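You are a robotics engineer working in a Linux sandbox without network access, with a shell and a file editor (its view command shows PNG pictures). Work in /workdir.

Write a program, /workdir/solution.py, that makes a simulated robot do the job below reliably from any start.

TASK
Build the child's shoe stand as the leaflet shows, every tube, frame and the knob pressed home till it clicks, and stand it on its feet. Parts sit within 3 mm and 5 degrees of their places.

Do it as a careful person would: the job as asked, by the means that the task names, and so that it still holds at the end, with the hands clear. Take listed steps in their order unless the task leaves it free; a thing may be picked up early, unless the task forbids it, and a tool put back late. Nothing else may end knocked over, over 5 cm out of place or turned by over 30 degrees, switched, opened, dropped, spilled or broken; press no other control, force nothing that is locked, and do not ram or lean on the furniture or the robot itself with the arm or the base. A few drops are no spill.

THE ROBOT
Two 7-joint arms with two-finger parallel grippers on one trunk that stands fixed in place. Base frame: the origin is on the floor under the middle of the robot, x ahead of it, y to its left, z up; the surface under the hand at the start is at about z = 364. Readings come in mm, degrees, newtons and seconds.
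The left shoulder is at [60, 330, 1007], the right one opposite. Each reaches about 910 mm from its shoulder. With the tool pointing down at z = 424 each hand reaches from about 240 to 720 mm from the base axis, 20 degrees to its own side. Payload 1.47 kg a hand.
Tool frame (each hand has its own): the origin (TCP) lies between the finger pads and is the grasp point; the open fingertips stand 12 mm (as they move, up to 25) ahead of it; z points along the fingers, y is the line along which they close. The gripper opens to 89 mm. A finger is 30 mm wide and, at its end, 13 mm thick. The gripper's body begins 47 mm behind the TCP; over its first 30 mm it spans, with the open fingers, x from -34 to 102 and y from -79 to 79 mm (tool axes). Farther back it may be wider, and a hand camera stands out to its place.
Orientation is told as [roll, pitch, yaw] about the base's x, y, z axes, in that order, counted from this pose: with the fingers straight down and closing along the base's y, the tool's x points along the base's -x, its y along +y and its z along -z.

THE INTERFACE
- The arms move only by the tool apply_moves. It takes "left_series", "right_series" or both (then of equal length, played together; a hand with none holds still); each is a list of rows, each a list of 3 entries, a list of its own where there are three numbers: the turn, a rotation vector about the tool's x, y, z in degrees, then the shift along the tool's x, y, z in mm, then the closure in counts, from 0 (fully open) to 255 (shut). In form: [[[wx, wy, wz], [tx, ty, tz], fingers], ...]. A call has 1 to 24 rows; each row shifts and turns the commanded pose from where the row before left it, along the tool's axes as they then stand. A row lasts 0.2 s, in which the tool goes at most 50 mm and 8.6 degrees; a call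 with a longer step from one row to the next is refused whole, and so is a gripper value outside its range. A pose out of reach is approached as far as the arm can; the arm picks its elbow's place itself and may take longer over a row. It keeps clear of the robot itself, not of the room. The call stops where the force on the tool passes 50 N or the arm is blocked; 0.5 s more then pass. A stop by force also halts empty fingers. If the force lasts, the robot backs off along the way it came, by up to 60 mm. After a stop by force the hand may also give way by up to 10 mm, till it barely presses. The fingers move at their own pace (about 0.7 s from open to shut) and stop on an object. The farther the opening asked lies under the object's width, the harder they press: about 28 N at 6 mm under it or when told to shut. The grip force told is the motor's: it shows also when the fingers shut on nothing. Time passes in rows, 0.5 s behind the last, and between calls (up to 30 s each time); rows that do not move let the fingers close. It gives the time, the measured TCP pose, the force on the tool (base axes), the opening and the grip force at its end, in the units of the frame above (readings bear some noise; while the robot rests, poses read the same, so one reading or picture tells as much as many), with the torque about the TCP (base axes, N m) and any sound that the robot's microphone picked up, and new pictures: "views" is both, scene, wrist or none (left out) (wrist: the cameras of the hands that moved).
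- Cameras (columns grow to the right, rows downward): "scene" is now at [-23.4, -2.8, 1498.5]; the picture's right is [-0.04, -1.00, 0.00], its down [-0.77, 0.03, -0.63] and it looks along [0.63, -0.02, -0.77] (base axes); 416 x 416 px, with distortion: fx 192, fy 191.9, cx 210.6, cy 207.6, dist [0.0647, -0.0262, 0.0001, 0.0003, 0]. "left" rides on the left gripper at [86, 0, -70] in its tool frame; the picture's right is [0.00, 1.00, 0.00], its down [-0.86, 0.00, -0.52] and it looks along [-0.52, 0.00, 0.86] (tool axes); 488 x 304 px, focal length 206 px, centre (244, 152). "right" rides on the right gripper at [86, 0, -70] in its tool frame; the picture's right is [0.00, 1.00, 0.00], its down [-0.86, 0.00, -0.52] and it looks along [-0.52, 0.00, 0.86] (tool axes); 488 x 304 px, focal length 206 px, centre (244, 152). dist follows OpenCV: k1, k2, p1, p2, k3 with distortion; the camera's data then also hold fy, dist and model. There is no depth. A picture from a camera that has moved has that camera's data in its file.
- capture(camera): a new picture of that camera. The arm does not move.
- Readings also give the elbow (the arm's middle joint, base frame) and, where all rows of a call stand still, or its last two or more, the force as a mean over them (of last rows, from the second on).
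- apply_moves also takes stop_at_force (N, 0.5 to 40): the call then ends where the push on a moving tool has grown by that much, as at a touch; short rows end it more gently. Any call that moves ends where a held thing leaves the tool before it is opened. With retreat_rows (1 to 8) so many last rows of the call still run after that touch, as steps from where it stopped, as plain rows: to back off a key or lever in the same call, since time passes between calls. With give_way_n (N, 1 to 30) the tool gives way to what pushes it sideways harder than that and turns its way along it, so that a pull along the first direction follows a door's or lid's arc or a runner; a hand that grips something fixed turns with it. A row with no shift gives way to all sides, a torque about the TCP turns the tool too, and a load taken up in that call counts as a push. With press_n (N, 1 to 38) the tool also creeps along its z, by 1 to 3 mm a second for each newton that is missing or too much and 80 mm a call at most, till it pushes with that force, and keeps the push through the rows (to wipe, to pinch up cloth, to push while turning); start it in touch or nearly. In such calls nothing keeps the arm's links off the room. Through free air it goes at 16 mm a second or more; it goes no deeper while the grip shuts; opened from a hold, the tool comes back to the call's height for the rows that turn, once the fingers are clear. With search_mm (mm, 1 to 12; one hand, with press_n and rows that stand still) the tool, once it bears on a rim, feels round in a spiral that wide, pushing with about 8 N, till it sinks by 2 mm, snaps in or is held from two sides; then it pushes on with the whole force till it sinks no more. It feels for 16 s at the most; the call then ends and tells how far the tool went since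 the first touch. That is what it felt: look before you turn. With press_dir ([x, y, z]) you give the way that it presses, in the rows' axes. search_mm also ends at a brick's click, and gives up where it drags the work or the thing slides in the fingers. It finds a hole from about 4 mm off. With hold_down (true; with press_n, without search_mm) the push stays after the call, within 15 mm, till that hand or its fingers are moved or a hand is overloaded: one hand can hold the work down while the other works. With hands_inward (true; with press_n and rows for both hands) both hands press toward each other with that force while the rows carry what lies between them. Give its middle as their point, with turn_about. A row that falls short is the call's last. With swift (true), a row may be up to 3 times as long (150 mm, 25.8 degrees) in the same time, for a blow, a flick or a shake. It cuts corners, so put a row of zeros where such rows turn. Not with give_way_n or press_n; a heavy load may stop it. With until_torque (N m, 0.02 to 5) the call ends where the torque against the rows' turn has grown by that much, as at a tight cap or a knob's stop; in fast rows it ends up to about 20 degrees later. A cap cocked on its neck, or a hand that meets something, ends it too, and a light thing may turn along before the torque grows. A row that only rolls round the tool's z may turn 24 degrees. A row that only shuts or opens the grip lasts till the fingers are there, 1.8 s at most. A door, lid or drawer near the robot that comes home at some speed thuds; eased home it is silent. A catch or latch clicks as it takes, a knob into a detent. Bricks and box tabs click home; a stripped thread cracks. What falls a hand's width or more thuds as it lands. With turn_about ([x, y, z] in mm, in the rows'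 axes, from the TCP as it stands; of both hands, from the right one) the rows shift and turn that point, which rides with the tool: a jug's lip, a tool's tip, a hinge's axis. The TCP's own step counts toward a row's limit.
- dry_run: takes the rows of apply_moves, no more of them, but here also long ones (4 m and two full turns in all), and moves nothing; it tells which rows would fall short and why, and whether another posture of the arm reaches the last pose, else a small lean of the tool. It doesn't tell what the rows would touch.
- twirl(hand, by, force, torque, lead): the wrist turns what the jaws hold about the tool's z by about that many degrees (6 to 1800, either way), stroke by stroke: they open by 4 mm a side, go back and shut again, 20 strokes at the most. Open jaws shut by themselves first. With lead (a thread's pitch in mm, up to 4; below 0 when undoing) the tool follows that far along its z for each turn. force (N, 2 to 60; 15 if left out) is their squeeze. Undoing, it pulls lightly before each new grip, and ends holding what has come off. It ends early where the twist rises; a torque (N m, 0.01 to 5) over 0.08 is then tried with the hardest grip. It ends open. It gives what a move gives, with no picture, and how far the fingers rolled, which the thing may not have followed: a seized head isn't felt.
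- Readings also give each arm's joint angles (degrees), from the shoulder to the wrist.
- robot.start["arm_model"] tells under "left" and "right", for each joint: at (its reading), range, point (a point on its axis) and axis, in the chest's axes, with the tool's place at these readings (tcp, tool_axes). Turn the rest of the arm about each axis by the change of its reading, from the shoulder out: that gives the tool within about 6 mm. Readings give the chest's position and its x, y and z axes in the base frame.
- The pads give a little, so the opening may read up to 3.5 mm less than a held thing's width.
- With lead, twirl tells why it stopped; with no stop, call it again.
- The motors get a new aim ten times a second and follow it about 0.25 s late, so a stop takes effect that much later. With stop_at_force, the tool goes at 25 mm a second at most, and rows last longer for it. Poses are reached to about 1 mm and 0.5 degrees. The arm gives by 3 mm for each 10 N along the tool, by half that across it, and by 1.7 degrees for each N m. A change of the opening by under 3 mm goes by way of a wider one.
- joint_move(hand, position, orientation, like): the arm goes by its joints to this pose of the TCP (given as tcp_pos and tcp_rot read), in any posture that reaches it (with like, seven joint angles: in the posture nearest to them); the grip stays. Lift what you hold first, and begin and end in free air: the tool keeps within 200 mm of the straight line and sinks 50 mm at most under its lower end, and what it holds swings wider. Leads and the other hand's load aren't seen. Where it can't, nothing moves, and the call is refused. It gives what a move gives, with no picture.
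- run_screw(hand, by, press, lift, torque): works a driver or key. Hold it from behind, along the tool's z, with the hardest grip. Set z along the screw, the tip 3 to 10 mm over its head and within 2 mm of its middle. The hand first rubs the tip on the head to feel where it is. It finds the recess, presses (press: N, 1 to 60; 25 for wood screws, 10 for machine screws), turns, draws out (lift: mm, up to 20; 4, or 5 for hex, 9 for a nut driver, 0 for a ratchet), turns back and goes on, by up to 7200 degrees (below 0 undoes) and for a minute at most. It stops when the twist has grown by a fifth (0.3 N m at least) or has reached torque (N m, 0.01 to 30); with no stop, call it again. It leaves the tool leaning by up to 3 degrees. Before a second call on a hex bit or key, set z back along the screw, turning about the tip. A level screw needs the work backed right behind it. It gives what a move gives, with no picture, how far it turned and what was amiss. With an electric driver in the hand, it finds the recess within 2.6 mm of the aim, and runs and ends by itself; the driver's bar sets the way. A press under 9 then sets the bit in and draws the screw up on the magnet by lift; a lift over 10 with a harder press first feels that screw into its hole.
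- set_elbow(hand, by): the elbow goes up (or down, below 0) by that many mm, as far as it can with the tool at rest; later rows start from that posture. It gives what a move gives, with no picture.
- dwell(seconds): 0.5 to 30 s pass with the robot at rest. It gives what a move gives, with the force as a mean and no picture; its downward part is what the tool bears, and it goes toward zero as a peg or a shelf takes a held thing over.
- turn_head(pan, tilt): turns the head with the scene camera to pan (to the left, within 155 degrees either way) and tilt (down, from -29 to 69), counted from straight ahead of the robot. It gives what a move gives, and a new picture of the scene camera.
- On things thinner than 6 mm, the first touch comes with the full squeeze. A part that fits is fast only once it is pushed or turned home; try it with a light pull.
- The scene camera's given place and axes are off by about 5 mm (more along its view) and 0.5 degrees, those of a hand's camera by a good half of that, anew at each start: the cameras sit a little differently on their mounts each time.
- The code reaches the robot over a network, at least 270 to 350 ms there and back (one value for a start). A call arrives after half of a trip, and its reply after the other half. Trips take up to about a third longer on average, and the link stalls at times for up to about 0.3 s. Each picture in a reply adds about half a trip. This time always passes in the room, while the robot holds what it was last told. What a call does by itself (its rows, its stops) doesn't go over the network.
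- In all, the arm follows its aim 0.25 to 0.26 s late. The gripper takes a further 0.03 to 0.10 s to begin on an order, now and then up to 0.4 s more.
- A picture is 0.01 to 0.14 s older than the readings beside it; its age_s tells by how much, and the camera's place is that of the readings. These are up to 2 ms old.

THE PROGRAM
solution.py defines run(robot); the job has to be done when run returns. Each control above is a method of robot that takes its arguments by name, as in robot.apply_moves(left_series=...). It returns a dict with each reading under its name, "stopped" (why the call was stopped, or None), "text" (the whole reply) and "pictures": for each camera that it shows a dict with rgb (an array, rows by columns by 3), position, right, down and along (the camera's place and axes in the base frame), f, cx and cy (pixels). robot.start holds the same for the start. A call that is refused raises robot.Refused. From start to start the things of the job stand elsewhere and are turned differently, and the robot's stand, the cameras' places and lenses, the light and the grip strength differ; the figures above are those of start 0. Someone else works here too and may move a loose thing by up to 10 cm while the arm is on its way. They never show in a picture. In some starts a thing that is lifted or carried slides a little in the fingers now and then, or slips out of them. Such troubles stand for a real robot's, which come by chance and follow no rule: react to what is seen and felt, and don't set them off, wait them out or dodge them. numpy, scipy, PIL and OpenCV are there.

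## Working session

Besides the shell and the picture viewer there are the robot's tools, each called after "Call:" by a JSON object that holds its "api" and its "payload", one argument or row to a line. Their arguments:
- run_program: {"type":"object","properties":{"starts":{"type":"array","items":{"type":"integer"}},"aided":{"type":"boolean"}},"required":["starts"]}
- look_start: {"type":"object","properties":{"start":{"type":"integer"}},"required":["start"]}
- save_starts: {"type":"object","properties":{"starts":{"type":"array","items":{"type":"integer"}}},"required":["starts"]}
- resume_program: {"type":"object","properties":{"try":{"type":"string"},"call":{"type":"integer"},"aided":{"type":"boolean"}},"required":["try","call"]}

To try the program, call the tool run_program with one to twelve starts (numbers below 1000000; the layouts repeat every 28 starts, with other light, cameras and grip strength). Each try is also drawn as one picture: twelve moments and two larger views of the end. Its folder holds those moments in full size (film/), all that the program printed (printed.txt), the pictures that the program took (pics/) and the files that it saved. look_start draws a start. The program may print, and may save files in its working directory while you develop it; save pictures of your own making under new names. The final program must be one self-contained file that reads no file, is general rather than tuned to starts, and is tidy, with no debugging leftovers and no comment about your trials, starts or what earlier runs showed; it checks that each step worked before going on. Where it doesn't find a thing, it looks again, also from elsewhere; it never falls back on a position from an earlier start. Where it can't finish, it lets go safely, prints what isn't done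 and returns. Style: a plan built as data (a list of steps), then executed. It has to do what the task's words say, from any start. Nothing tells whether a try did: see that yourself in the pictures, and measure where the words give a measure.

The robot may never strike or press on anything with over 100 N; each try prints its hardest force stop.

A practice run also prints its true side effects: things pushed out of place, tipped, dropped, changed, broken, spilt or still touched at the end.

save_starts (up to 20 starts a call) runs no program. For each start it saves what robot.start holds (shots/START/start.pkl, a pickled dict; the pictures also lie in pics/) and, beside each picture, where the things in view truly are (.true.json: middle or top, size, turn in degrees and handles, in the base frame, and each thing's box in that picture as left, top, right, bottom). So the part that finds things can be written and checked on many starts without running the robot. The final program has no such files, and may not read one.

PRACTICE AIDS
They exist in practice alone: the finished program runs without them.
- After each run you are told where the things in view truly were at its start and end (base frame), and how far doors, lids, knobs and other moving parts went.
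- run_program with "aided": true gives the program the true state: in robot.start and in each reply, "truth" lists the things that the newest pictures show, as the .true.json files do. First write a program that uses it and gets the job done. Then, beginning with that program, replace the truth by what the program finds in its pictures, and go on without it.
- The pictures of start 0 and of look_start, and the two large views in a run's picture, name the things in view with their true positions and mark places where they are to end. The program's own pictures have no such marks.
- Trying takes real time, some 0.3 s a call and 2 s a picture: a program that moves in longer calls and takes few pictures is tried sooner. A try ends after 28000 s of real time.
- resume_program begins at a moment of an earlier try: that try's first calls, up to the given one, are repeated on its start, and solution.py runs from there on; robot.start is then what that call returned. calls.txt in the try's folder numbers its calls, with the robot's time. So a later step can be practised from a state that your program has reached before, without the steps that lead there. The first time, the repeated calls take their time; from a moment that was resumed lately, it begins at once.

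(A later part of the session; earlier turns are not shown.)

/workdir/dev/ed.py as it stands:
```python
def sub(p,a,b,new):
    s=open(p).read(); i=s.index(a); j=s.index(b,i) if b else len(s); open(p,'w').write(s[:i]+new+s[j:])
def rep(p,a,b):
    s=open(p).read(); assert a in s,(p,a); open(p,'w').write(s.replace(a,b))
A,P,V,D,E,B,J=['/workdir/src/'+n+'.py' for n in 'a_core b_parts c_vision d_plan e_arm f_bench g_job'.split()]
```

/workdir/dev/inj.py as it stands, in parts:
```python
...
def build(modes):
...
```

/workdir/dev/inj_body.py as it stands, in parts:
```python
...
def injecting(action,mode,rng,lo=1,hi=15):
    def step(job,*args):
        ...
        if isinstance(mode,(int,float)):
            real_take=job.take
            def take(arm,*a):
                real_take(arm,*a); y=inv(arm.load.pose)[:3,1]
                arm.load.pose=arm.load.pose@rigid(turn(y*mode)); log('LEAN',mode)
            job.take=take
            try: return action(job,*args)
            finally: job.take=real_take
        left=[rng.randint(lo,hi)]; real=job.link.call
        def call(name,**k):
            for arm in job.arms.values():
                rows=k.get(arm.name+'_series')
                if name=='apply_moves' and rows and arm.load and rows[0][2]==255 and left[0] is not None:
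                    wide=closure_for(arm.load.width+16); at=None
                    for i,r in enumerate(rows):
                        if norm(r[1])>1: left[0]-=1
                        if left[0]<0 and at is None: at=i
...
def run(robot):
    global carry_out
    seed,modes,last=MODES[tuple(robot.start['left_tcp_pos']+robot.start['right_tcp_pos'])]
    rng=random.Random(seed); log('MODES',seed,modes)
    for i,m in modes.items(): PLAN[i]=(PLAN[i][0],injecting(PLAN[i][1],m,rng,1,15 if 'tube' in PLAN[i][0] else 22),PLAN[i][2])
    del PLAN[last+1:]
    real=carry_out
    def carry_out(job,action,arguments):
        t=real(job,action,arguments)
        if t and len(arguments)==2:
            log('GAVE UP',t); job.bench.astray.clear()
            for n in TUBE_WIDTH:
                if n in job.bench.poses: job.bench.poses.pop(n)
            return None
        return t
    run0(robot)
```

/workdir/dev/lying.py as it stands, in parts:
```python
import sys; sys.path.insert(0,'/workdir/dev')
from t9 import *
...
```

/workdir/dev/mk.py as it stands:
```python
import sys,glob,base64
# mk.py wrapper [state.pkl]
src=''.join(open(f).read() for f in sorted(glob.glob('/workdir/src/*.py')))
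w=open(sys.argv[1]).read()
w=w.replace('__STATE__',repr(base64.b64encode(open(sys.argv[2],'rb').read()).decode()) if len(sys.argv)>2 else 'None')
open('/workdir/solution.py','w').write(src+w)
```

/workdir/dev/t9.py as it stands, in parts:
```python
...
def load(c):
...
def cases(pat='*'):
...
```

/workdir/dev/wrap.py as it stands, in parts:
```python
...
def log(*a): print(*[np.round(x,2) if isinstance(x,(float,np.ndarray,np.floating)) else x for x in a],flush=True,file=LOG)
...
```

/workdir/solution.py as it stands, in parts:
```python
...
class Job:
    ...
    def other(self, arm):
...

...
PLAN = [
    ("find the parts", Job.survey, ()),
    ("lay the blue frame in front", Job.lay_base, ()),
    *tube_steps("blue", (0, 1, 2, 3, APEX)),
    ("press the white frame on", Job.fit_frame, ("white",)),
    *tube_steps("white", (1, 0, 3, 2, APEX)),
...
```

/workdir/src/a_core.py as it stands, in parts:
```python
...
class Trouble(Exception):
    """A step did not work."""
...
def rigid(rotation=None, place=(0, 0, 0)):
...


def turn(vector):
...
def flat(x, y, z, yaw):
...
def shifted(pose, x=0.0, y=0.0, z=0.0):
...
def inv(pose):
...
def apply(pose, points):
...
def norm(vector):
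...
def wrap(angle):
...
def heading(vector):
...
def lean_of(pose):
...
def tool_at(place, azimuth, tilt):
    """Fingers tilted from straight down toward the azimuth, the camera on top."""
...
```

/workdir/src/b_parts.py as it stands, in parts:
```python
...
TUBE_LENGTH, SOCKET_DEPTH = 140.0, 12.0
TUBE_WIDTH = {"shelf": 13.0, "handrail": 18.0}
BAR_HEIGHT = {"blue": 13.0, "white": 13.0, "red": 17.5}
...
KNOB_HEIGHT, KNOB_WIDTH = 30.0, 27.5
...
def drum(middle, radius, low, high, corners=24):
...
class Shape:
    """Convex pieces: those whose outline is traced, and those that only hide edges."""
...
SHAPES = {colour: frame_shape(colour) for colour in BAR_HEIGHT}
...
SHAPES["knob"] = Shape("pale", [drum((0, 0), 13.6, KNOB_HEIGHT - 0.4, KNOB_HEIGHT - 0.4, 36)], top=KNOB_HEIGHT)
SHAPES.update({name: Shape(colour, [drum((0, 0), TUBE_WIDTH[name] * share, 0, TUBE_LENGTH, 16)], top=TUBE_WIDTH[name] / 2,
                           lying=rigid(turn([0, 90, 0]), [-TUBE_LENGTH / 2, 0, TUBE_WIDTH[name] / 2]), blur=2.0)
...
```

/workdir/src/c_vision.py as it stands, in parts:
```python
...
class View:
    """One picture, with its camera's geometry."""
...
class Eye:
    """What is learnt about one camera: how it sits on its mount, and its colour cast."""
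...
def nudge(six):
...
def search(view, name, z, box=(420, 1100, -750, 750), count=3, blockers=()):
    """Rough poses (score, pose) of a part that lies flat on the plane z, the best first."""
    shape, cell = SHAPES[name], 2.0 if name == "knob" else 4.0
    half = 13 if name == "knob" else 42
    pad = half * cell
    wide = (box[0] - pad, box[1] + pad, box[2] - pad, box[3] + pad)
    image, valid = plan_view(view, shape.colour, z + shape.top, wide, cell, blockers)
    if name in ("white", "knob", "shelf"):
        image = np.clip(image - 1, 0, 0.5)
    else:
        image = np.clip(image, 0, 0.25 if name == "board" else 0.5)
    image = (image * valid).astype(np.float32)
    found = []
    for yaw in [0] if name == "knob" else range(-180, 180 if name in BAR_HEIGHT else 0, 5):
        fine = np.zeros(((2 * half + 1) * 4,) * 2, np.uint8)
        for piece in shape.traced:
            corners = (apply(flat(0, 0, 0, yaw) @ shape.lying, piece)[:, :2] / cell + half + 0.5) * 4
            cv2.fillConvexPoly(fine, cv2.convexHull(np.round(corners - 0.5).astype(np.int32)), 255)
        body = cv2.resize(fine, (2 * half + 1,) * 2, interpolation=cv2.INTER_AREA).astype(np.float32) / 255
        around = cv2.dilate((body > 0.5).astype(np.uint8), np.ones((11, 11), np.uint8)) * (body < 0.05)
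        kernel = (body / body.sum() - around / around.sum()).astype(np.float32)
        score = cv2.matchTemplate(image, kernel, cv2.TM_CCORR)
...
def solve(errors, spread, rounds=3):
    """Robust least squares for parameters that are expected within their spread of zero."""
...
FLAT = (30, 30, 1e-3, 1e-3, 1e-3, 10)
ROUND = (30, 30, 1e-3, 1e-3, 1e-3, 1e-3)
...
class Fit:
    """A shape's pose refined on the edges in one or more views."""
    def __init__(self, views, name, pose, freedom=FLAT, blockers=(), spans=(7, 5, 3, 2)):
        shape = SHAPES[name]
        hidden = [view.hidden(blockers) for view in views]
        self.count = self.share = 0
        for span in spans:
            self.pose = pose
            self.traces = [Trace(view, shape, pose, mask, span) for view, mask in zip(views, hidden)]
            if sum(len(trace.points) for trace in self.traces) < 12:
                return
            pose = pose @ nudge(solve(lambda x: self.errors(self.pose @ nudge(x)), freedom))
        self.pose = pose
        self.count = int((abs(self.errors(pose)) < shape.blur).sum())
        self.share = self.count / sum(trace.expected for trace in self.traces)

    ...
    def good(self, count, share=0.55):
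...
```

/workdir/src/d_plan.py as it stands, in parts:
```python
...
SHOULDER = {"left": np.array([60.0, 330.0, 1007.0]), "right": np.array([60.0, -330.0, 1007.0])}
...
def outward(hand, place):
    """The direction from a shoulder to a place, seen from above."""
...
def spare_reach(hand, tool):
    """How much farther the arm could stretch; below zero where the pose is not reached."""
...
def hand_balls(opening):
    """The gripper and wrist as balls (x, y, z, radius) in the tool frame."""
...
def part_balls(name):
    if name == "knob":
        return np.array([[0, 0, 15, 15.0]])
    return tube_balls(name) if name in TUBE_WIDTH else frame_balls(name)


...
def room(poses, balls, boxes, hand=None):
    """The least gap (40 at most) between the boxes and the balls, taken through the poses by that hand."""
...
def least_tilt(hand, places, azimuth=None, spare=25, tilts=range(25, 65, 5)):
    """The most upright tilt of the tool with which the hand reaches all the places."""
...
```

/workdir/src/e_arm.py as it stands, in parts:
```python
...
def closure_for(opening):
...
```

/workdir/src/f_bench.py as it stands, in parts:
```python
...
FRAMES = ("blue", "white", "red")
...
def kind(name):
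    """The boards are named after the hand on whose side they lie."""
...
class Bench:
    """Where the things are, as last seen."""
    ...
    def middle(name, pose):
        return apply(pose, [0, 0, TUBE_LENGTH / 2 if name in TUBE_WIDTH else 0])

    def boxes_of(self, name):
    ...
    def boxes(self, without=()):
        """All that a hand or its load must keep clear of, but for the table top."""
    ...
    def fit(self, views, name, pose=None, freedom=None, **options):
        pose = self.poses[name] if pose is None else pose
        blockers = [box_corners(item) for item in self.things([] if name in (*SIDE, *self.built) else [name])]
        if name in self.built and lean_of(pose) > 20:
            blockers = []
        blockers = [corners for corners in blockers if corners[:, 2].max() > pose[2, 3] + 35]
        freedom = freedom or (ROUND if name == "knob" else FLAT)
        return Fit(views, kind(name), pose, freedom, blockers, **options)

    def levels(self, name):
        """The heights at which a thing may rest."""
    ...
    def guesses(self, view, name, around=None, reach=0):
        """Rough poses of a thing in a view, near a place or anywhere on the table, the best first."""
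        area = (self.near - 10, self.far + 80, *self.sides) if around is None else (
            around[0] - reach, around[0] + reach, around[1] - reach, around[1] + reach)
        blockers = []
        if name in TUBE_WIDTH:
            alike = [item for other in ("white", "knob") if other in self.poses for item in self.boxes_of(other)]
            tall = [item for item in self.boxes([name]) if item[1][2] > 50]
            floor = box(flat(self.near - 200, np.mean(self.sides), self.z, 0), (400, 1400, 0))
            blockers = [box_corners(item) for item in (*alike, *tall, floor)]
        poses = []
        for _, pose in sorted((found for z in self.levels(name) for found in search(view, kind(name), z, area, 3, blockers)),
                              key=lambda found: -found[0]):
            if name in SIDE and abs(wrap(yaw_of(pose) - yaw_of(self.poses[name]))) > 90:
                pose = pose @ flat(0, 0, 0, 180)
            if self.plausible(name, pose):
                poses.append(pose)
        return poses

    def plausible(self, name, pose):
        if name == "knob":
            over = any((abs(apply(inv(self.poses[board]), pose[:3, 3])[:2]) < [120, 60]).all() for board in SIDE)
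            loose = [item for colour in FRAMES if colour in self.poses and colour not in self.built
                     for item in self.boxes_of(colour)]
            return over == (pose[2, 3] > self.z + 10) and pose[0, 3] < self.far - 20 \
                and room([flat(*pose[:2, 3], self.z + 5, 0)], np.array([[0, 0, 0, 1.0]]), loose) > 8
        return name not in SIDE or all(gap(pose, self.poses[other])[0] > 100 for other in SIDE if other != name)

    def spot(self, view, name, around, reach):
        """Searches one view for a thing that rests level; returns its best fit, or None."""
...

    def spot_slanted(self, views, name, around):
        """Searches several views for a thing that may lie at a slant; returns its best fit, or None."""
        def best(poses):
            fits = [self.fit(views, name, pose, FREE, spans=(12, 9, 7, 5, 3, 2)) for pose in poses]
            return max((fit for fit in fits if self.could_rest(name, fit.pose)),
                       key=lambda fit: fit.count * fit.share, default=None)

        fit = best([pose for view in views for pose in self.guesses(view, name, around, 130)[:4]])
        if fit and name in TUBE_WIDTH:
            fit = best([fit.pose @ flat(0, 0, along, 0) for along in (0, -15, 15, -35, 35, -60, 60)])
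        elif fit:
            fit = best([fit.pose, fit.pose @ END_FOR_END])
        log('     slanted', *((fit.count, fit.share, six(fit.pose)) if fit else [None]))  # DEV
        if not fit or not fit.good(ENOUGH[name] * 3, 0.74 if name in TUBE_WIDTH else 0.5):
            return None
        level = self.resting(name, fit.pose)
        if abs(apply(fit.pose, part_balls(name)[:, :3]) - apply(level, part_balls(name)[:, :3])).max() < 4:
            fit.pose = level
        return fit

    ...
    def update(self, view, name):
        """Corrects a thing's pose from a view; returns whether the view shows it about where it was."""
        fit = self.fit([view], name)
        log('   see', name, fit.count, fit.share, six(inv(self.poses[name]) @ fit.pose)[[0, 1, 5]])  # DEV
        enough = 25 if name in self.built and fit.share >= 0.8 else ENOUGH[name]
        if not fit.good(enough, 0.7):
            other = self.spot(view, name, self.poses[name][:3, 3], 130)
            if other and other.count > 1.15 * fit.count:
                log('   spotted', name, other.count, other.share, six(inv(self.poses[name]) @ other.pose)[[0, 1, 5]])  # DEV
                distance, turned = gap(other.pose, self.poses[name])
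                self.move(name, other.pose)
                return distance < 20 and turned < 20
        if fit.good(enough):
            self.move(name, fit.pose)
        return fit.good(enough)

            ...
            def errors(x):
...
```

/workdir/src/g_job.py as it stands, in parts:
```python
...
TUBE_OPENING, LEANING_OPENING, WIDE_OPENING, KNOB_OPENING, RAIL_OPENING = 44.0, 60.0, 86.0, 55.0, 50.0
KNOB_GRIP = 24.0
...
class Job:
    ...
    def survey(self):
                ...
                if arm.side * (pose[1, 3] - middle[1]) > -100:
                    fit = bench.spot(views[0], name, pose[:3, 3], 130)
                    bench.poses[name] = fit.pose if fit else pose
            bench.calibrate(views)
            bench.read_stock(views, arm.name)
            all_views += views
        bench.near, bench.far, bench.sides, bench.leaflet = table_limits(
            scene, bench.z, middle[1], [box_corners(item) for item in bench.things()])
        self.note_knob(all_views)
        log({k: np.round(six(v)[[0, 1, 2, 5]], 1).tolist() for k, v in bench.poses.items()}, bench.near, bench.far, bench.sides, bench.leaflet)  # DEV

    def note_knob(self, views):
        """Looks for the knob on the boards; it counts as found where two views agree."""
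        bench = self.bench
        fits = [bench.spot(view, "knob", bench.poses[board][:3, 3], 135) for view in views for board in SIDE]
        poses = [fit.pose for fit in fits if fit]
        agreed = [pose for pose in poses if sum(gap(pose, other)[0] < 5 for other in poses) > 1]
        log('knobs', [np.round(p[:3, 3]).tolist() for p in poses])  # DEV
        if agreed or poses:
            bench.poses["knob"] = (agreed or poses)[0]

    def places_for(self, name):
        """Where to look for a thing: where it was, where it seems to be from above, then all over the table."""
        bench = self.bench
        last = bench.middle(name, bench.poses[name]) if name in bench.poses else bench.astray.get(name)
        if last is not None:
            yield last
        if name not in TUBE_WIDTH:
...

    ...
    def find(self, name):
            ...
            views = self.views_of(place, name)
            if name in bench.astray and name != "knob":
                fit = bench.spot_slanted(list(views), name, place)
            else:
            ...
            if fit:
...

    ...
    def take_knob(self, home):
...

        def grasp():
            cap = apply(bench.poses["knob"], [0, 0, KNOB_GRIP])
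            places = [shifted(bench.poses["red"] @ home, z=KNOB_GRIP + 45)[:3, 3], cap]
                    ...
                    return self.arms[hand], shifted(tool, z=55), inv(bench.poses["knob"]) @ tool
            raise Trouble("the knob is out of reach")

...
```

```bash
cd /workdir; cat > /tmp/e2.py <<'E'
import sys; sys.path.insert(0,'/workdir/dev')
from ed import *
rep(P,'''SHAPES.update({name: Shape(colour''','''SHAPES["fallen knob"] = Shape("pale", [drum((0, 0), 9.8, 0, 22), drum((0, 0), 13.6, 22, KNOB_HEIGHT - 0.5)], top=16,
                              lying=rigid(turn([0, 79, 0]), [-KNOB_HEIGHT / 2, 0, 9.6]), blur=1.5)
SHAPES.update({name: Shape(colour''')
rep(V,'''    shape, cell = SHAPES[name], 2.0 if name == "knob" else 4.0
    half = 13 if name == "knob" else 42
''','''    shape = SHAPES[name]
    cell, half = (2.0, 14) if "knob" in name else (4.0, 42)
''')
rep(V,'''    if name in ("white", "knob", "shelf"):''','''    if shape.colour in ("white", "pale", "bright"):''')
rep(V,'''    for yaw in [0] if name == "knob" else range(-180, 180 if name in BAR_HEIGHT else 0, 5):''',
'''    yaws = {"knob": [0], "fallen knob": range(-180, 180, 15)}
    for yaw in yaws.get(name, range(-180, 180 if name in BAR_HEIGHT else 0, 5)):''')
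rep(V,'''            pose = pose @ nudge(solve(lambda x: self.errors(self.pose @ nudge(x)), freedom))
''','''            level = pose @ inv(shape.lying)
            pose = level @ nudge(solve(lambda x: self.errors(level @ nudge(x) @ shape.lying), freedom)) @ shape.lying
''')
rep(B,'''        freedom = freedom or (ROUND if name == "knob" else FLAT)
        return Fit(views, kind(name), pose, freedom, blockers, **options)''','''        shape = "fallen knob" if name == "knob" and lean_of(pose) > 45 else kind(name)
        return Fit(views, shape, pose, freedom or (ROUND if shape == "knob" else FLAT), blockers, **options)''')
rep(B,'''        poses = []
        for _, pose in sorted((found for z in self.levels(name) for found in search(view, kind(name), z, area, 3, blockers)),
                              key=lambda found: -found[0]):''','''        shapes = [kind(name)] + ["fallen knob"] * (name == "knob" and bool(self.built))
        poses = []
        for _, pose in sorted((found for shape in shapes for z in self.levels(name)
                               for found in search(view, shape, z, area, 3, blockers)), key=lambda found: -found[0]):''')
rep(B,'over == (pose[2, 3] > self.z + 10)','over == (pose[2, 3] > self.z + 20)')
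E
python /tmp/e2.py; cat > dev/knobfit.py <<'E'
from lying import *
for f in sorted(glob.glob('/workdir/runs/025*/out.pkl')):
    O=pickle.load(open(f,'rb'))
    if not O or O[-1]['name']!='knob': continue
    o=O[-1]; t=[t for t in o['truth'] if 'knob' in t['name']]
    b=Bench(); b.__dict__.update(o['bench']); b.built.remove('red'); b.poses.pop('red'); b.poses.pop('knob',0)
    print(f[-13:-8],t[0]['centre'],t[0]['yaw'],t[0]['tilt'])
    L=pickle.load(open(f[:-7]+'log.pkl','rb'))
    for n,nm,k,r in L[-40:]:
        if nm=='capture' and n>o['n0']:
            v=View(r['pictures'][k['camera']],Eye(),r.get(k['camera']+'_opening')); tt=[x for x in r.get('truth') or [] if 'knob' in x['name']]
            t0=time.time(); G=b.guesses(v,'knob',[620,-250,740],220); F=sorted([b.fit([v],'knob',g) for g in G],key=lambda f:-f.count*f.share)
            print('  ',n,tt and (tt[0]['centre'],tt[0]['tilt']),'%.1fs'%(time.time()-t0),[(x.count,round(x.share,2),np.round(apply(x.pose,[0,0,15])).astype(int).tolist(),round(lean_of(x.pose)),round(heading(x.pose[:3,2])+90)) for x in F[:3]])
E
cd dev; python knobfit.py
```

```text
t2800 [614.0, -333.0, 779.0] -29.0 79
   297 ([600.0, -360.0, 782.0], 0) 0.5s [(17, 0.71, [444, -295, 752], 79, 2), (10, 0.38, [465, -415, 755], 0, 113), (0, 0, [440, -417, 752], 79, 22)]
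   310 ([614.0, -333.0, 779.0], 79) 0.4s [(35, 1.0, [611, -332, 779], 79, 148), (24, 0.67, [605, -325, 782], 0, 159), (0, 0, [680, -74, 752], 79, 210)]
   314 ([614.0, -333.0, 779.0], 79) 0.4s [(13, 0.42, [532, -359, 752], 79, -56), (11, 0.37, [537, -354, 755], 0, 130), (0, 0, [772, -32, 752], 79, 90)]
   318 ([614.0, -333.0, 779.0], 79) 0.4s [(0, 0, [666, -118, 752], 79, 165), (0, 0, [686, -182, 779], 79, 245), (0, 0, [664, -186, 779], 79, 90)]
t2801 [615.0, -205.0, 779.0] 82.0 79
   270 ([610.0, -235.0, 782.0], 0) 0.5s [(16, 0.38, [568, -357, 752], 79, 120), (11, 0.5, [463, -326, 752], 79, 157), (10, 0.33, [471, -202, 755], 0, 106)]
   283 ([615.0, -205.0, 779.0], 79) 0.4s [(33, 0.92, [609, -208, 782], 0, 99), (29, 0.81, [615, -212, 779], 79, 165), (0, 0, [692, -40, 752], 79, 180)]
   287 ([615.0, -205.0, 779.0], 79) 0.4s [(33, 0.82, [617, -208, 779], 79, 172), (16, 0.44, [618, -209, 782], 0, 237), (0, 0, [654, -68, 752], 79, 90)]
   291 ([615.0, -205.0, 779.0], 79) 0.4s [(0, 0, [782, -118, 752], 79, 180), (0, 0, [782, -152, 752], 79, 0), (0, 0, [638, -214, 779], 79, -90)]
t2804 [189.0, 38.0, 58.0] 17.0 79
   283 ([603.0, -432.0, 782.0], 0) 0.5s [(31, 0.86, [605, -433, 782], 0, 83), (13, 0.38, [447, -472, 752], 79, -8), (16, 0.3, [599, -434, 779], 79, -89)]
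   297 ([189.0, 37.0, 58.0], 79) 0.4s [(0, 0, [662, -162, 752], 79, 45), (0, 0, [776, -162, 752], 79, -15), (0, 0, [642, -126, 752], 79, 45)]
   301 ([189.0, 38.0, 58.0], 79) 0.3s [(0, 0, [638, -94, 752], 79, 120), (0, 0, [558, -34, 752], 79, 30), (0, 0, [678, -96, 752], 79, 90)]
   305 ([189.0, 38.0, 58.0], 79) 0.4s [(0, 0, [804, -48, 752], 79, 75), (0, 0, [594, -242, 779], 79, 60), (0, 0, [636, -154, 752], 79, -15)]
t2805 [466.0, -523.0, 12.0] 103.0 79
   295 ([597.0, -419.0, 782.0], 0) 0.6s [(22, 0.61, [593, -422, 782], 0, 92), (15, 0.45, [601, -206, 779], 79, 255), (17, 0.35, [582, -421, 779], 79, 87)]
   308 ([466.0, -523.0, 12.0], 79) 0.4s [(16, 0.84, [657, -175, 752], 79, 43), (14, 0.88, [655, -174, 755], 0, 244), (0, 0, [698, -106, 752], 79, 180)]
   312 ([466.0, -523.0, 12.0], 79) 0.5s [(15, 0.75, [548, -48, 752], 79, 39), (14, 0.74, [681, -114, 752], 79, 265), (10, 0.56, [557, -60, 755], 0, 22)]
   316 ([466.0, -523.0, 12.0], 79) 0.5s [(15, 0.79, [574, -271, 752], 79, 50), (13, 0.68, [579, -239, 779], 79, 51), (12, 0.63, [590, -234, 782], 0, 265)]
t2807 [630.0, -227.0, 779.0] 21.0 79
   366 ([606.0, -272.0, 782.0], 0) 0.5s [(14, 0.54, [447, -228, 752], 79, 21), (18, 0.35, [599, -273, 779], 79, 21), (10, 0.4, [463, -228, 755], 0, 42)]
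   381 ([630.0, -227.0, 779.0], 79) 0.4s [(26, 0.93, [629, -227, 779], 79, 115), (23, 0.64, [623, -222, 782], 0, -54), (0, 0, [672, -74, 752], 79, 210)]
   385 ([630.0, -227.0, 779.0], 79) 0.4s [(32, 0.8, [625, -227, 779], 79, 111), (19, 0.49, [782, -113, 752], 79, 233), (17, 0.47, [624, -226, 782], 0, 59)]
   389 ([630.0, -227.0, 779.0], 79) 0.4s [(26, 0.96, [628, -226, 779], 79, 111), (30, 0.83, [624, -210, 782], 0, 31), (0, 0, [684, -212, 752], 79, -60)]
t2812 [604.0, -228.0, 782.0] -118.0 0
   286 ([598.0, -258.0, 782.0], 0) 0.5s [(33, 0.92, [598, -260, 782], 0, 98), (16, 0.46, [444, -223, 752], 79, 214), (15, 0.29, [594, -260, 779], 79, 234)]
   300 ([604.0, -228.0, 782.0], 0) 0.4s [(36, 1.0, [602, -229, 782], 0, 210), (23, 0.68, [603, -230, 779], 79, 34), (0, 0, [802, -112, 752], 79, 90)]
   304 ([604.0, -228.0, 782.0], 0) 0.4s [(36, 1.0, [603, -231, 782], 0, 142), (13, 0.33, [603, -233, 779], 79, 211), (0, 0, [702, -32, 752], 79, 90)]
   308 ([604.0, -228.0, 782.0], 0) 0.4s [(36, 1.0, [603, -228, 782], 0, -27), (17, 0.45, [600, -231, 779], 79, 11), (0, 0, [578, -44, 752], 79, -15)]
t2815 [179.0, 22.0, 58.0] 129.0 79
   279 ([614.0, -358.0, 782.0], 0) 0.5s [(35, 0.97, [611, -356, 782], 0, 88), (17, 0.42, [594, -123, 752], 79, 252), (12, 0.44, [464, -413, 752], 79, 136)]
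   292 ([179.0, 22.0, 58.0], 79) 0.4s [(0, 0, [676, -108, 752], 79, 255), (0, 0, [718, -108, 752], 79, 240), (0, 0, [760, -112, 752], 79, -75)]
   296 ([179.0, 22.0, 58.0], 79) 0.5s [(12, 0.8, [595, -29, 755], 0, 45), (16, 0.42, [752, -202, 752], 79, 217), (0, 0, [670, -32, 755], 0, 90)]
   300 ([179.0, 22.0, 58.0], 79) 0.4s [(0, 0, [812, -110, 752], 79, 195), (0, 0, [804, -200, 752], 79, 105), (0, 0, [646, -108, 752], 79, 195)]
t2816 [-185.0, -504.0, 12.0] -76.0 79
   282 ([634.0, -279.0, 782.0], 0) 0.4s [(14, 0.29, [540, -426, 752], 79, -4), (0, 0, [772, -388, 752], 79, 0), (0, 0, [774, -468, 752], 79, -75)]
   285 ([634.0, -279.0, 782.0], 0) 0.5s [(36, 1.0, [631, -277, 782], 0, -80), (16, 0.44, [510, -125, 755], 0, 269), (17, 0.37, [629, -275, 779], 79, 199)]
   288 ([634.0, -279.0, 782.0], 0) 0.5s [(15, 0.32, [541, -425, 752], 79, -13), (0, 0, [776, -390, 752], 79, 0), (0, 0, [782, -460, 752], 79, 195)]
   302 ([-185.0, -504.0, 12.0], 79) 0.4s [(0, 0, [686, -124, 752], 79, 45), (0, 0, [664, -90, 752], 79, 225), (0, 0, [722, -126, 752], 79, 105)]
   306 ([-185.0, -504.0, 12.0], 79) 0.4s [(0, 0, [762, -48, 752], 79, -90), (0, 0, [742, -48, 752], 79, 90), (0, 0, [614, -44, 752], 79, 45)]
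   310 ([-185.0, -504.0, 12.0], 79) 0.4s [(0, 0, [832, -132, 752], 79, 0), (0, 0, [832, -78, 752], 79, -15), (0, 0, [662, -98, 752], 79, 180)]
t2818 [593.0, -249.0, 779.0] 26.0 79
   303 ([588.0, -304.0, 782.0], 0) 0.5s [(28, 0.74, [421, -34, 752], 79, 40), (21, 0.5, [420, -52, 752], 79, 114), (15, 0.48, [719, -108, 752], 79, 73)]
   306 ([588.0, -304.0, 782.0], 0) 0.4s [(15, 0.79, [710, -103, 755], 0, 145), (0, 0, [664, -40, 752], 79, 30), (0, 0, [776, -92, 752], 79, 90)]
   310 ([588.0, -304.0, 782.0], 0) 0.5s [(28, 0.68, [507, -60, 752], 79, -4), (21, 0.46, [738, -121, 752], 79, 212), (16, 0.37, [649, -105, 752], 79, -45)]
   313 ([588.0, -304.0, 782.0], 0) 0.5s [(22, 0.61, [591, -310, 782], 0, -41), (16, 0.44, [531, -397, 755], 0, 145), (18, 0.38, [587, -306, 779], 79, 60)]
   316 ([588.0, -304.0, 782.0], 0) 0.5s [(18, 0.51, [435, -259, 752], 79, 209), (16, 0.5, [721, -261, 752], 79, 8), (10, 0.5, [432, -395, 752], 79, 140)]
   331 ([593.0, -249.0, 779.0], 79) 0.4s [(32, 0.91, [591, -249, 779], 79, 19), (26, 0.72, [586, -245, 782], 0, 205), (0, 0, [690, -100, 752], 79, 75)]
   335 ([593.0, -249.0, 779.0], 79) 0.5s [(38, 1.0, [595, -255, 779], 79, 15), (10, 0.28, [599, -252, 782], 0, 223), (0, 0, [770, -34, 752], 79, 90)]
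   339 ([593.0, -249.0, 779.0], 79) 0.5s [(21, 0.55, [592, -242, 779], 79, 15), (16, 0.44, [594, -224, 782], 0, -27), (0, 0, [828, -198, 752], 79, 120)]
```

```bash
cd /workdir; cat > /tmp/e3.py <<'E'
import sys; sys.path.insert(0,'/workdir/dev')
from ed import *
rep(B,'''        blockers = []
        if name in TUBE_WIDTH:
            alike = [item for other in ("white", "knob") if other in self.poses for item in self.boxes_of(other)]
''','''        shapes, blockers = [kind(name)], []
        if name == "knob" and self.built:
            shapes.append("fallen knob")
        if name in (*TUBE_WIDTH, "knob") and self.built:
            alike = [item for other in ("white", "knob") if other in self.poses and other != name
                     for item in self.boxes_of(other)]
''')
rep(B,'''        shapes = [kind(name)] + ["fallen knob"] * (name == "knob" and bool(self.built))
''','')
rep(B,'if not fit.good(enough, 0.7):','if not fit.good(enough, 0.85 if name == "knob" else 0.7):')
sub(J,'''        def grasp():
            cap =''','''            raise Trouble("the knob is out of reach")''','''        def attitudes(hand, pose, cap):
            if lean_of(pose) > 45:      # tilting the hand outward will set it upright
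                return [(heading(pose[:3, 2]), tilt) for tilt in (0, 10, 20)]
            least = least_tilt(hand, [apply(bench.poses["red"] @ home, [0, 0, KNOB_GRIP + 45]), cap], tilts=range(20, 60, 5))
            return [(outward(hand, cap) + turned, tilt) for turned in range(-90, 91, 30) for tilt in range(least or 60, 60, 5)]

        def grasp():
            pose = bench.poses["knob"]
            cap = apply(pose, [0, 0, KNOB_GRIP])
            choices = [(tilt + 0.1 * abs(wrap(azimuth - outward(hand, cap))) + 0.02 * abs(cap[1] - SHOULDER[hand][1]),
                        hand, tool_at(cap, azimuth, tilt) @ rigid(None, [0, 0, -14]))
                       for hand in SIDE for azimuth, tilt in attitudes(hand, pose, cap)]
            for _, hand, tool in sorted(choices, key=lambda item: item[0]):
                if spare_reach(hand, tool) > 10 and room([tool, shifted(tool, z=35), shifted(tool, z=70)],
                                                         hand_balls(KNOB_OPENING), bench.boxes(["knob"]), hand) > 1:
                    self.arms[hand].closure = closure_for(KNOB_OPENING)
                    return self.arms[hand], shifted(tool, z=55), inv(pose) @ tool
''')
E
python /tmp/e3.py; cd dev; python knobfit.py | grep -A4 "t2818\|t2805" | cut -c1-200; cat inj.py; python - <<'E'
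from t9 import *
# regression of slanted spotting with the level-frame nudge
n=ok=bad=0
for tag,c in cases():
    b,vs=load(c)
    if c['name'] in FRAMES: continue
    r=b.spot_slanted(vs,c['name'],c['around']); T=c['truth'][0]['centre'] if c['truth'] else [0,0,0]
    d=r and norm(b.middle(c['name'],r.pose)-T); print(tag,'%.0f'%norm((np.array(T)-c['around'])[:2]),r and (r.count,round(r.share,2),round(d,1)),end=' | ')
E
```

```text
t2805 [466.0, -523.0, 12.0] 103.0 79
   295 ([597.0, -419.0, 782.0], 0) 0.6s [(22, 0.61, [593, -422, 782], 0, 92), (15, 0.45, [601, -206, 779], 79, 255), (16, 0.38, [536, -451, 752], 79, 94)]
   308 ([466.0, -523.0, 12.0], 79) 0.4s [(13, 0.59, [658, -180, 752], 79, 39), (14, 0.39, [640, -258, 779], 79, 153), (13, 0.36, [631, -253, 782], 0, 89)]
   312 ([466.0, -523.0, 12.0], 79) 0.5s [(15, 0.79, [548, -49, 752], 79, 39), (18, 0.46, [651, -264, 779], 79, 159), (11, 0.61, [558, -60, 755], 0, 16)]
   316 ([466.0, -523.0, 12.0], 79) 0.4s [(13, 0.65, [578, -238, 779], 79, 49), (11, 0.61, [590, -234, 782], 0, 263), (0, 0, [536, -224, 752], 79, 15)]
--
t2818 [593.0, -249.0, 779.0] 26.0 79
   303 ([588.0, -304.0, 782.0], 0) 0.5s [(15, 0.48, [719, -108, 752], 79, 73), (17, 0.42, [643, -115, 752], 79, -50), (10, 0.28, [634, -119, 755], 0, 77)]
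   306 ([588.0, -304.0, 782.0], 0) 0.5s [(18, 0.95, [715, -103, 752], 79, 226), (16, 0.8, [711, -104, 755], 0, 188), (20, 0.62, [649, -95, 755], 0, 62)]
   310 ([588.0, -304.0, 782.0], 0) 0.5s [(21, 0.46, [738, -121, 752], 79, 212), (18, 0.41, [760, -135, 752], 79, 213), (16, 0.37, [649, -105, 752], 79, -45)]
   313 ([588.0, -304.0, 782.0], 0) 0.4s [(22, 0.61, [591, -310, 782], 0, -41), (18, 0.38, [587, -306, 779], 79, 60), (17, 0.4, [529, -405, 752], 79, 268)]
import sys,pickle,subprocess
def build(modes):
    subprocess.run(['python','/workdir/dev/mk.py','/workdir/dev/wrap.py'])
    M={}
    for s,(m,last) in modes.items():
        st=pickle.load(open(f'/workdir/shots/{s}/start.pkl','rb')); M[tuple(st['left_tcp_pos']+st['right_tcp_pos'])]=(s,m,last)
    assert len(M)==len(modes)
    open('/workdir/solution.py','a').write(f'\nMODES={M!r}\n'+open('/workdir/dev/inj_body.py').read()); print(list(modes))
50020:93 143 (288, 0.96, 2.1) | 50020:180 198 (182, 0.85, 3.7) | 50021:109 30 (277, 0.92, 1.3) | 50021:196 176 None | 50021:205 177 (211, 0.9, 5.2) | 50021:215 179 (197, 0.94, 1.7) | 50021:224 364 None | 50021:233 122 (142, 0.83, 3.3) | 50021:242 365 None | 50021:251 124 (208, 0.9, 1.5) | 50022:90 218 None | 50022:98 137 (251, 0.98, 1.8) | 50022:165 65 (260, 0.96, 1.9) | 50025:109 102 (246, 0.93, 2.9) | 50026:94 28 (245, 0.97, 0.8) | 50026:178 61 (252, 0.9, 0.6) | 50029:90 102 (196, 0.92, 1.5) | 50029:155 43 (281, 1.0, 1.0) | 50035:128 91 (229, 0.86, 2.9) | 50035:137 30 (254, 0.89, 2.6) | 50036:109 118 (215, 0.97, 1.0) | 50037:95 71 (247, 0.92, 1.1) | 50037:103 72 (275, 0.95, 1.2) | 50037:112 226 (179, 0.87, 4.4) | 50022:245 88 (213, 0.93, 1.9) | 50024:269 275 None | 50024:278 273 None | 50024:287 394 None | 50024:297 90 None | 50024:322 9 (249, 0.98, 1.0) | 50026:210 79 (151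, 0.88, 1.5) | 50026:334 31 (289, 0.94, 3.2) | 50026:352 2 (245, 0.94, 3.3) | 50026:368 1 (239, 0.93, 3.1) | 50026:385 1 (237, 0.91, 3.2) | 50029:201 184 None | 50029:220 317 None | 50029:229 286 None | 50029:238 464 None | 50029:248 223 None | 50029:257 428 None | 50029:267 183 None | 50029:277 34 (162, 0.99, 0.6) | 50029:287 0 (153, 0.98, 0.6) | 50029:298 0 (159, 1.0, 0.6) | 50032:223 645 None | 50032:232 617 None | 50032:242 621 None | 50032:252 836 None | 50032:261 665 None | 50032:271 838 None | 50032:281 872 None | 50032:291 676 None | 50032:300 880 None | 50032:309 770 None | 50032:319 955 None | 
```

```bash
cd /workdir; grep -h "^knobs" runs/02[0-5]*/log.txt | awk -F'], ' '{print NF}' | sort | uniq -c; cat > /tmp/e4.py <<'E'
import sys; sys.path.insert(0,'/workdir/dev')
from ed import *
rep(B,'''        return apply(pose, [0, 0, TUBE_LENGTH / 2 if name in TUBE_WIDTH else 0])''','''        return apply(pose, [0, 0, TUBE_LENGTH if name in TUBE_WIDTH else KNOB_HEIGHT * (name == "knob")] / np.array(2))''')
rep(B,'''        return apply(pose, [0, 0, TUBE_LENGTH if name in TUBE_WIDTH else KNOB_HEIGHT * (name == "knob")] / np.array(2))''','''        length = TUBE_LENGTH if name in TUBE_WIDTH else KNOB_HEIGHT if name == "knob" else 0
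        return apply(pose, [0, 0, length / 2])''')
rep(B,'''    def spot_slanted(''','''    def spot_knob(self, views, places, reach):
        """Searches near these places for the knob, which counts as found where two views agree."""
        fits = list(filter(None, (self.spot(view, "knob", place, reach) for view in views for place in places)))
        middles = [self.middle("knob", fit.pose) for fit in fits]
        log('knobs', [(np.round(m).tolist(), f.count, round(f.share, 2), round(lean_of(f.pose))) for m, f in zip(middles, fits)])  # DEV
        agreed = [fit for fit, middle in zip(fits, middles) if sum(norm(middle - other) < 10 for other in middles) > 1]
        return max(agreed, key=lambda fit: fit.count * fit.share, default=None)

    def spot_slanted(''')
sub(J,'        self.note_knob(all_views)','        log({k','''        knob = bench.spot_knob(all_views, [bench.poses[board][:3, 3] for board in SIDE], 135)
        if knob:
            bench.poses["knob"] = knob.pose
''')
sub(J,'    def note_knob','    def places_for','')
rep(J,'''            if name in bench.astray and name != "knob":
''','''            if name == "knob":
                fit = bench.spot_knob(list(views), [place], 200)
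            elif name in bench.astray:
''')
E
python /tmp/e4.py; python - <<'E'
import sys; sys.path.insert(0,'/workdir/dev')
import re
s=open('/workdir/dev/inj_body.py').read()
# mode 'p': push the tube up and pivot it for real, by pressing it on the board top after drawing it
s=s.replace("        left=[rng.randint(lo,hi)]","""        if mode[0]=='p':
            real_fit=job.fit_upright; ang,up=mode[1:]
            def fit(arm,*a):
                job.fit_upright=real_fit; b=job.bench
                arm.load.pose=rigid(turn([0,ang,0]))@arm.load.pose@flat(0,0,-up,0); log('PIVOT',ang,up)
                return real_fit(arm,*a)
            job.fit_upright=fit
            return action(job,*args)
        left=[rng.randint(lo,hi)]""")
open('/workdir/dev/inj_body.py','w').write(s)
E
echo ok
```

```text
     28 1
      7 2
      9 3
     12 5
     16 6
ok
```

```bash
cd /workdir; for r in runs/02[45]_*; do echo $(basename $r) $(grep -h "^knobs" $r/log.txt | cut -c1-120) "|" $(grep -h -A1 "press the knob" $r/log.txt | tail -1 | cut -c1-90); done | head -14
```

```text
024_start2802 knobs [[616.0, -302.0, 767.0], [617.0, -302.0, 767.0], [617.0, -302.0, 767.0], [616.0, -302.0, 767.0], [615.0, -299.0, 7 | see knob 33 0.92 [ 0.97 -0.26 -0. ]
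024_start2803 knobs [[602.0, -192.0, 767.0], [602.0, -191.0, 767.0], [602.0, -192.0, 767.0], [601.0, -191.0, 767.0], [600.0, -190.0, 7 | see knob 32 0.89 [-0.04 0.24 -0. ]
024_start2808 knobs [[628.0, -259.0, 767.0], [627.0, -259.0, 767.0], [628.0, -259.0, 767.0]] | see knob 35 0.97 [ 0.57 -0.33 -0. ]
024_start2809 knobs [[622.0, -303.0, 767.0], [621.0, -302.0, 767.0], [621.0, -303.0, 767.0], [621.0, -302.0, 767.0], [622.0, -301.0, 7 | see knob 33 0.92 [ 0.11 -1.51 -0. ]
024_start2810 knobs [[631.0, -333.0, 767.0]] | see knob 34 0.94 [ 0.27 -0.82 -0. ]
024_start2814 knobs [[599.0, -201.0, 767.0], [599.0, -200.0, 767.0], [600.0, -203.0, 767.0], [599.0, -202.0, 767.0], [600.0, -202.0, 7 | see knob 32 0.89 [ 1.36 -1.54 -0. ]
024_start2817 knobs [[664.0, -80.0, 767.0], [664.0, -79.0, 767.0], [664.0, -81.0, 767.0], [663.0, -80.0, 767.0], [662.0, -79.0, 767.0] | see knob 31 0.86 [-0.44 0.53 -0. ]
024_start2819 knobs [[586.0, -290.0, 767.0], [586.0, -290.0, 767.0]] | see knob 33 0.92 [-0.2 -1.69 -0. ]
024_start2820 knobs [[602.0, -140.0, 767.0], [605.0, -143.0, 767.0], [604.0, -142.0, 767.0], [604.0, -143.0, 767.0], [604.0, -143.0, 7 | see knob 34 0.94 [ 3. -2.76 -0. ]
024_start2823 knobs [[602.0, -336.0, 767.0], [606.0, -339.0, 767.0], [606.0, -338.0, 767.0], [606.0, -338.0, 767.0], [605.0, -338.0, 7 | see knob 33 0.92 [ 4.05 -2.45 -0. ]
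024_start2824 knobs [[601.0, -124.0, 767.0], [600.0, -124.0, 767.0], [602.0, -126.0, 767.0], [602.0, -125.0, 767.0], [602.0, -126.0, 7 | see knob 33 0.92 [ 2.42 -0.12 -0. ]
024_start2827 knobs [[623.0, -451.0, 767.0]] | see knob 33 0.92 [ 0.24 -1.27 -0. ]
025_start2800 knobs [[600.0, -359.0, 767.0]] |
025_start2801 knobs [[610.0, -236.0, 767.0], [609.0, -235.0, 767.0], [610.0, -236.0, 767.0], [609.0, -236.0, 767.0], [608.0, -235.0, 7 |
```

```bash
cd /workdir; cat > /tmp/e5.py <<'E'
import sys; sys.path.insert(0,'/workdir/dev')
from ed import *
sub(B,'    def spot_knob(','    def spot_slanted','''    def spot_knob(self, views, places, reach, least):
        """Searches near these places for the knob; returns the fit on which most views agree, if at least so many do."""
        fits = list(filter(None, (self.spot(view, "knob", place, reach) for view in views for place in places)))
        log('knobs', [(np.round(self.middle("knob", f.pose)).tolist(), f.count, round(f.share, 2), round(lean_of(f.pose))) for f in fits])  # DEV

        def votes(fit):
            return sum(norm(self.middle("knob", fit.pose) - self.middle("knob", other.pose)) < 10 for other in fits)

        return max((fit for fit in fits if votes(fit) >= least),
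                   key=lambda fit: (votes(fit), fit.count * fit.share), default=None)

''')
rep(J,'for board in SIDE], 135)','for board in SIDE], 135, least=1)')
rep(J,'[place], 200)','[place], 200, least=2)')
rep('/workdir/dev/inj_body.py',"1,15 if 'tube' in PLAN[i][0] else 22)","1,15 if 'tube' in PLAN[i][0] else 8 if 'knob' in PLAN[i][0] else 22)")
from inj import *
Pv=[('p',20,15),('p',-15,0),('p',10,25),('p',-8,5),('p',15,10),('p',5,0),('p',0,18),('p',-20,12)]
M={}
for i,s in enumerate([2,3,4,5,6,7,8,9,10,11,12,13]):
    M[s]=({2+i%5:Pv[i%8],8+(i+2)%5:Pv[(i+3)%8],14:'d'},14)
build(M)
E
python /tmp/e5.py; python -m py_compile solution.py
```

```text
[2, 3, 4, 5, 6, 7, 8, 9, 10, 11, 12, 13]
```

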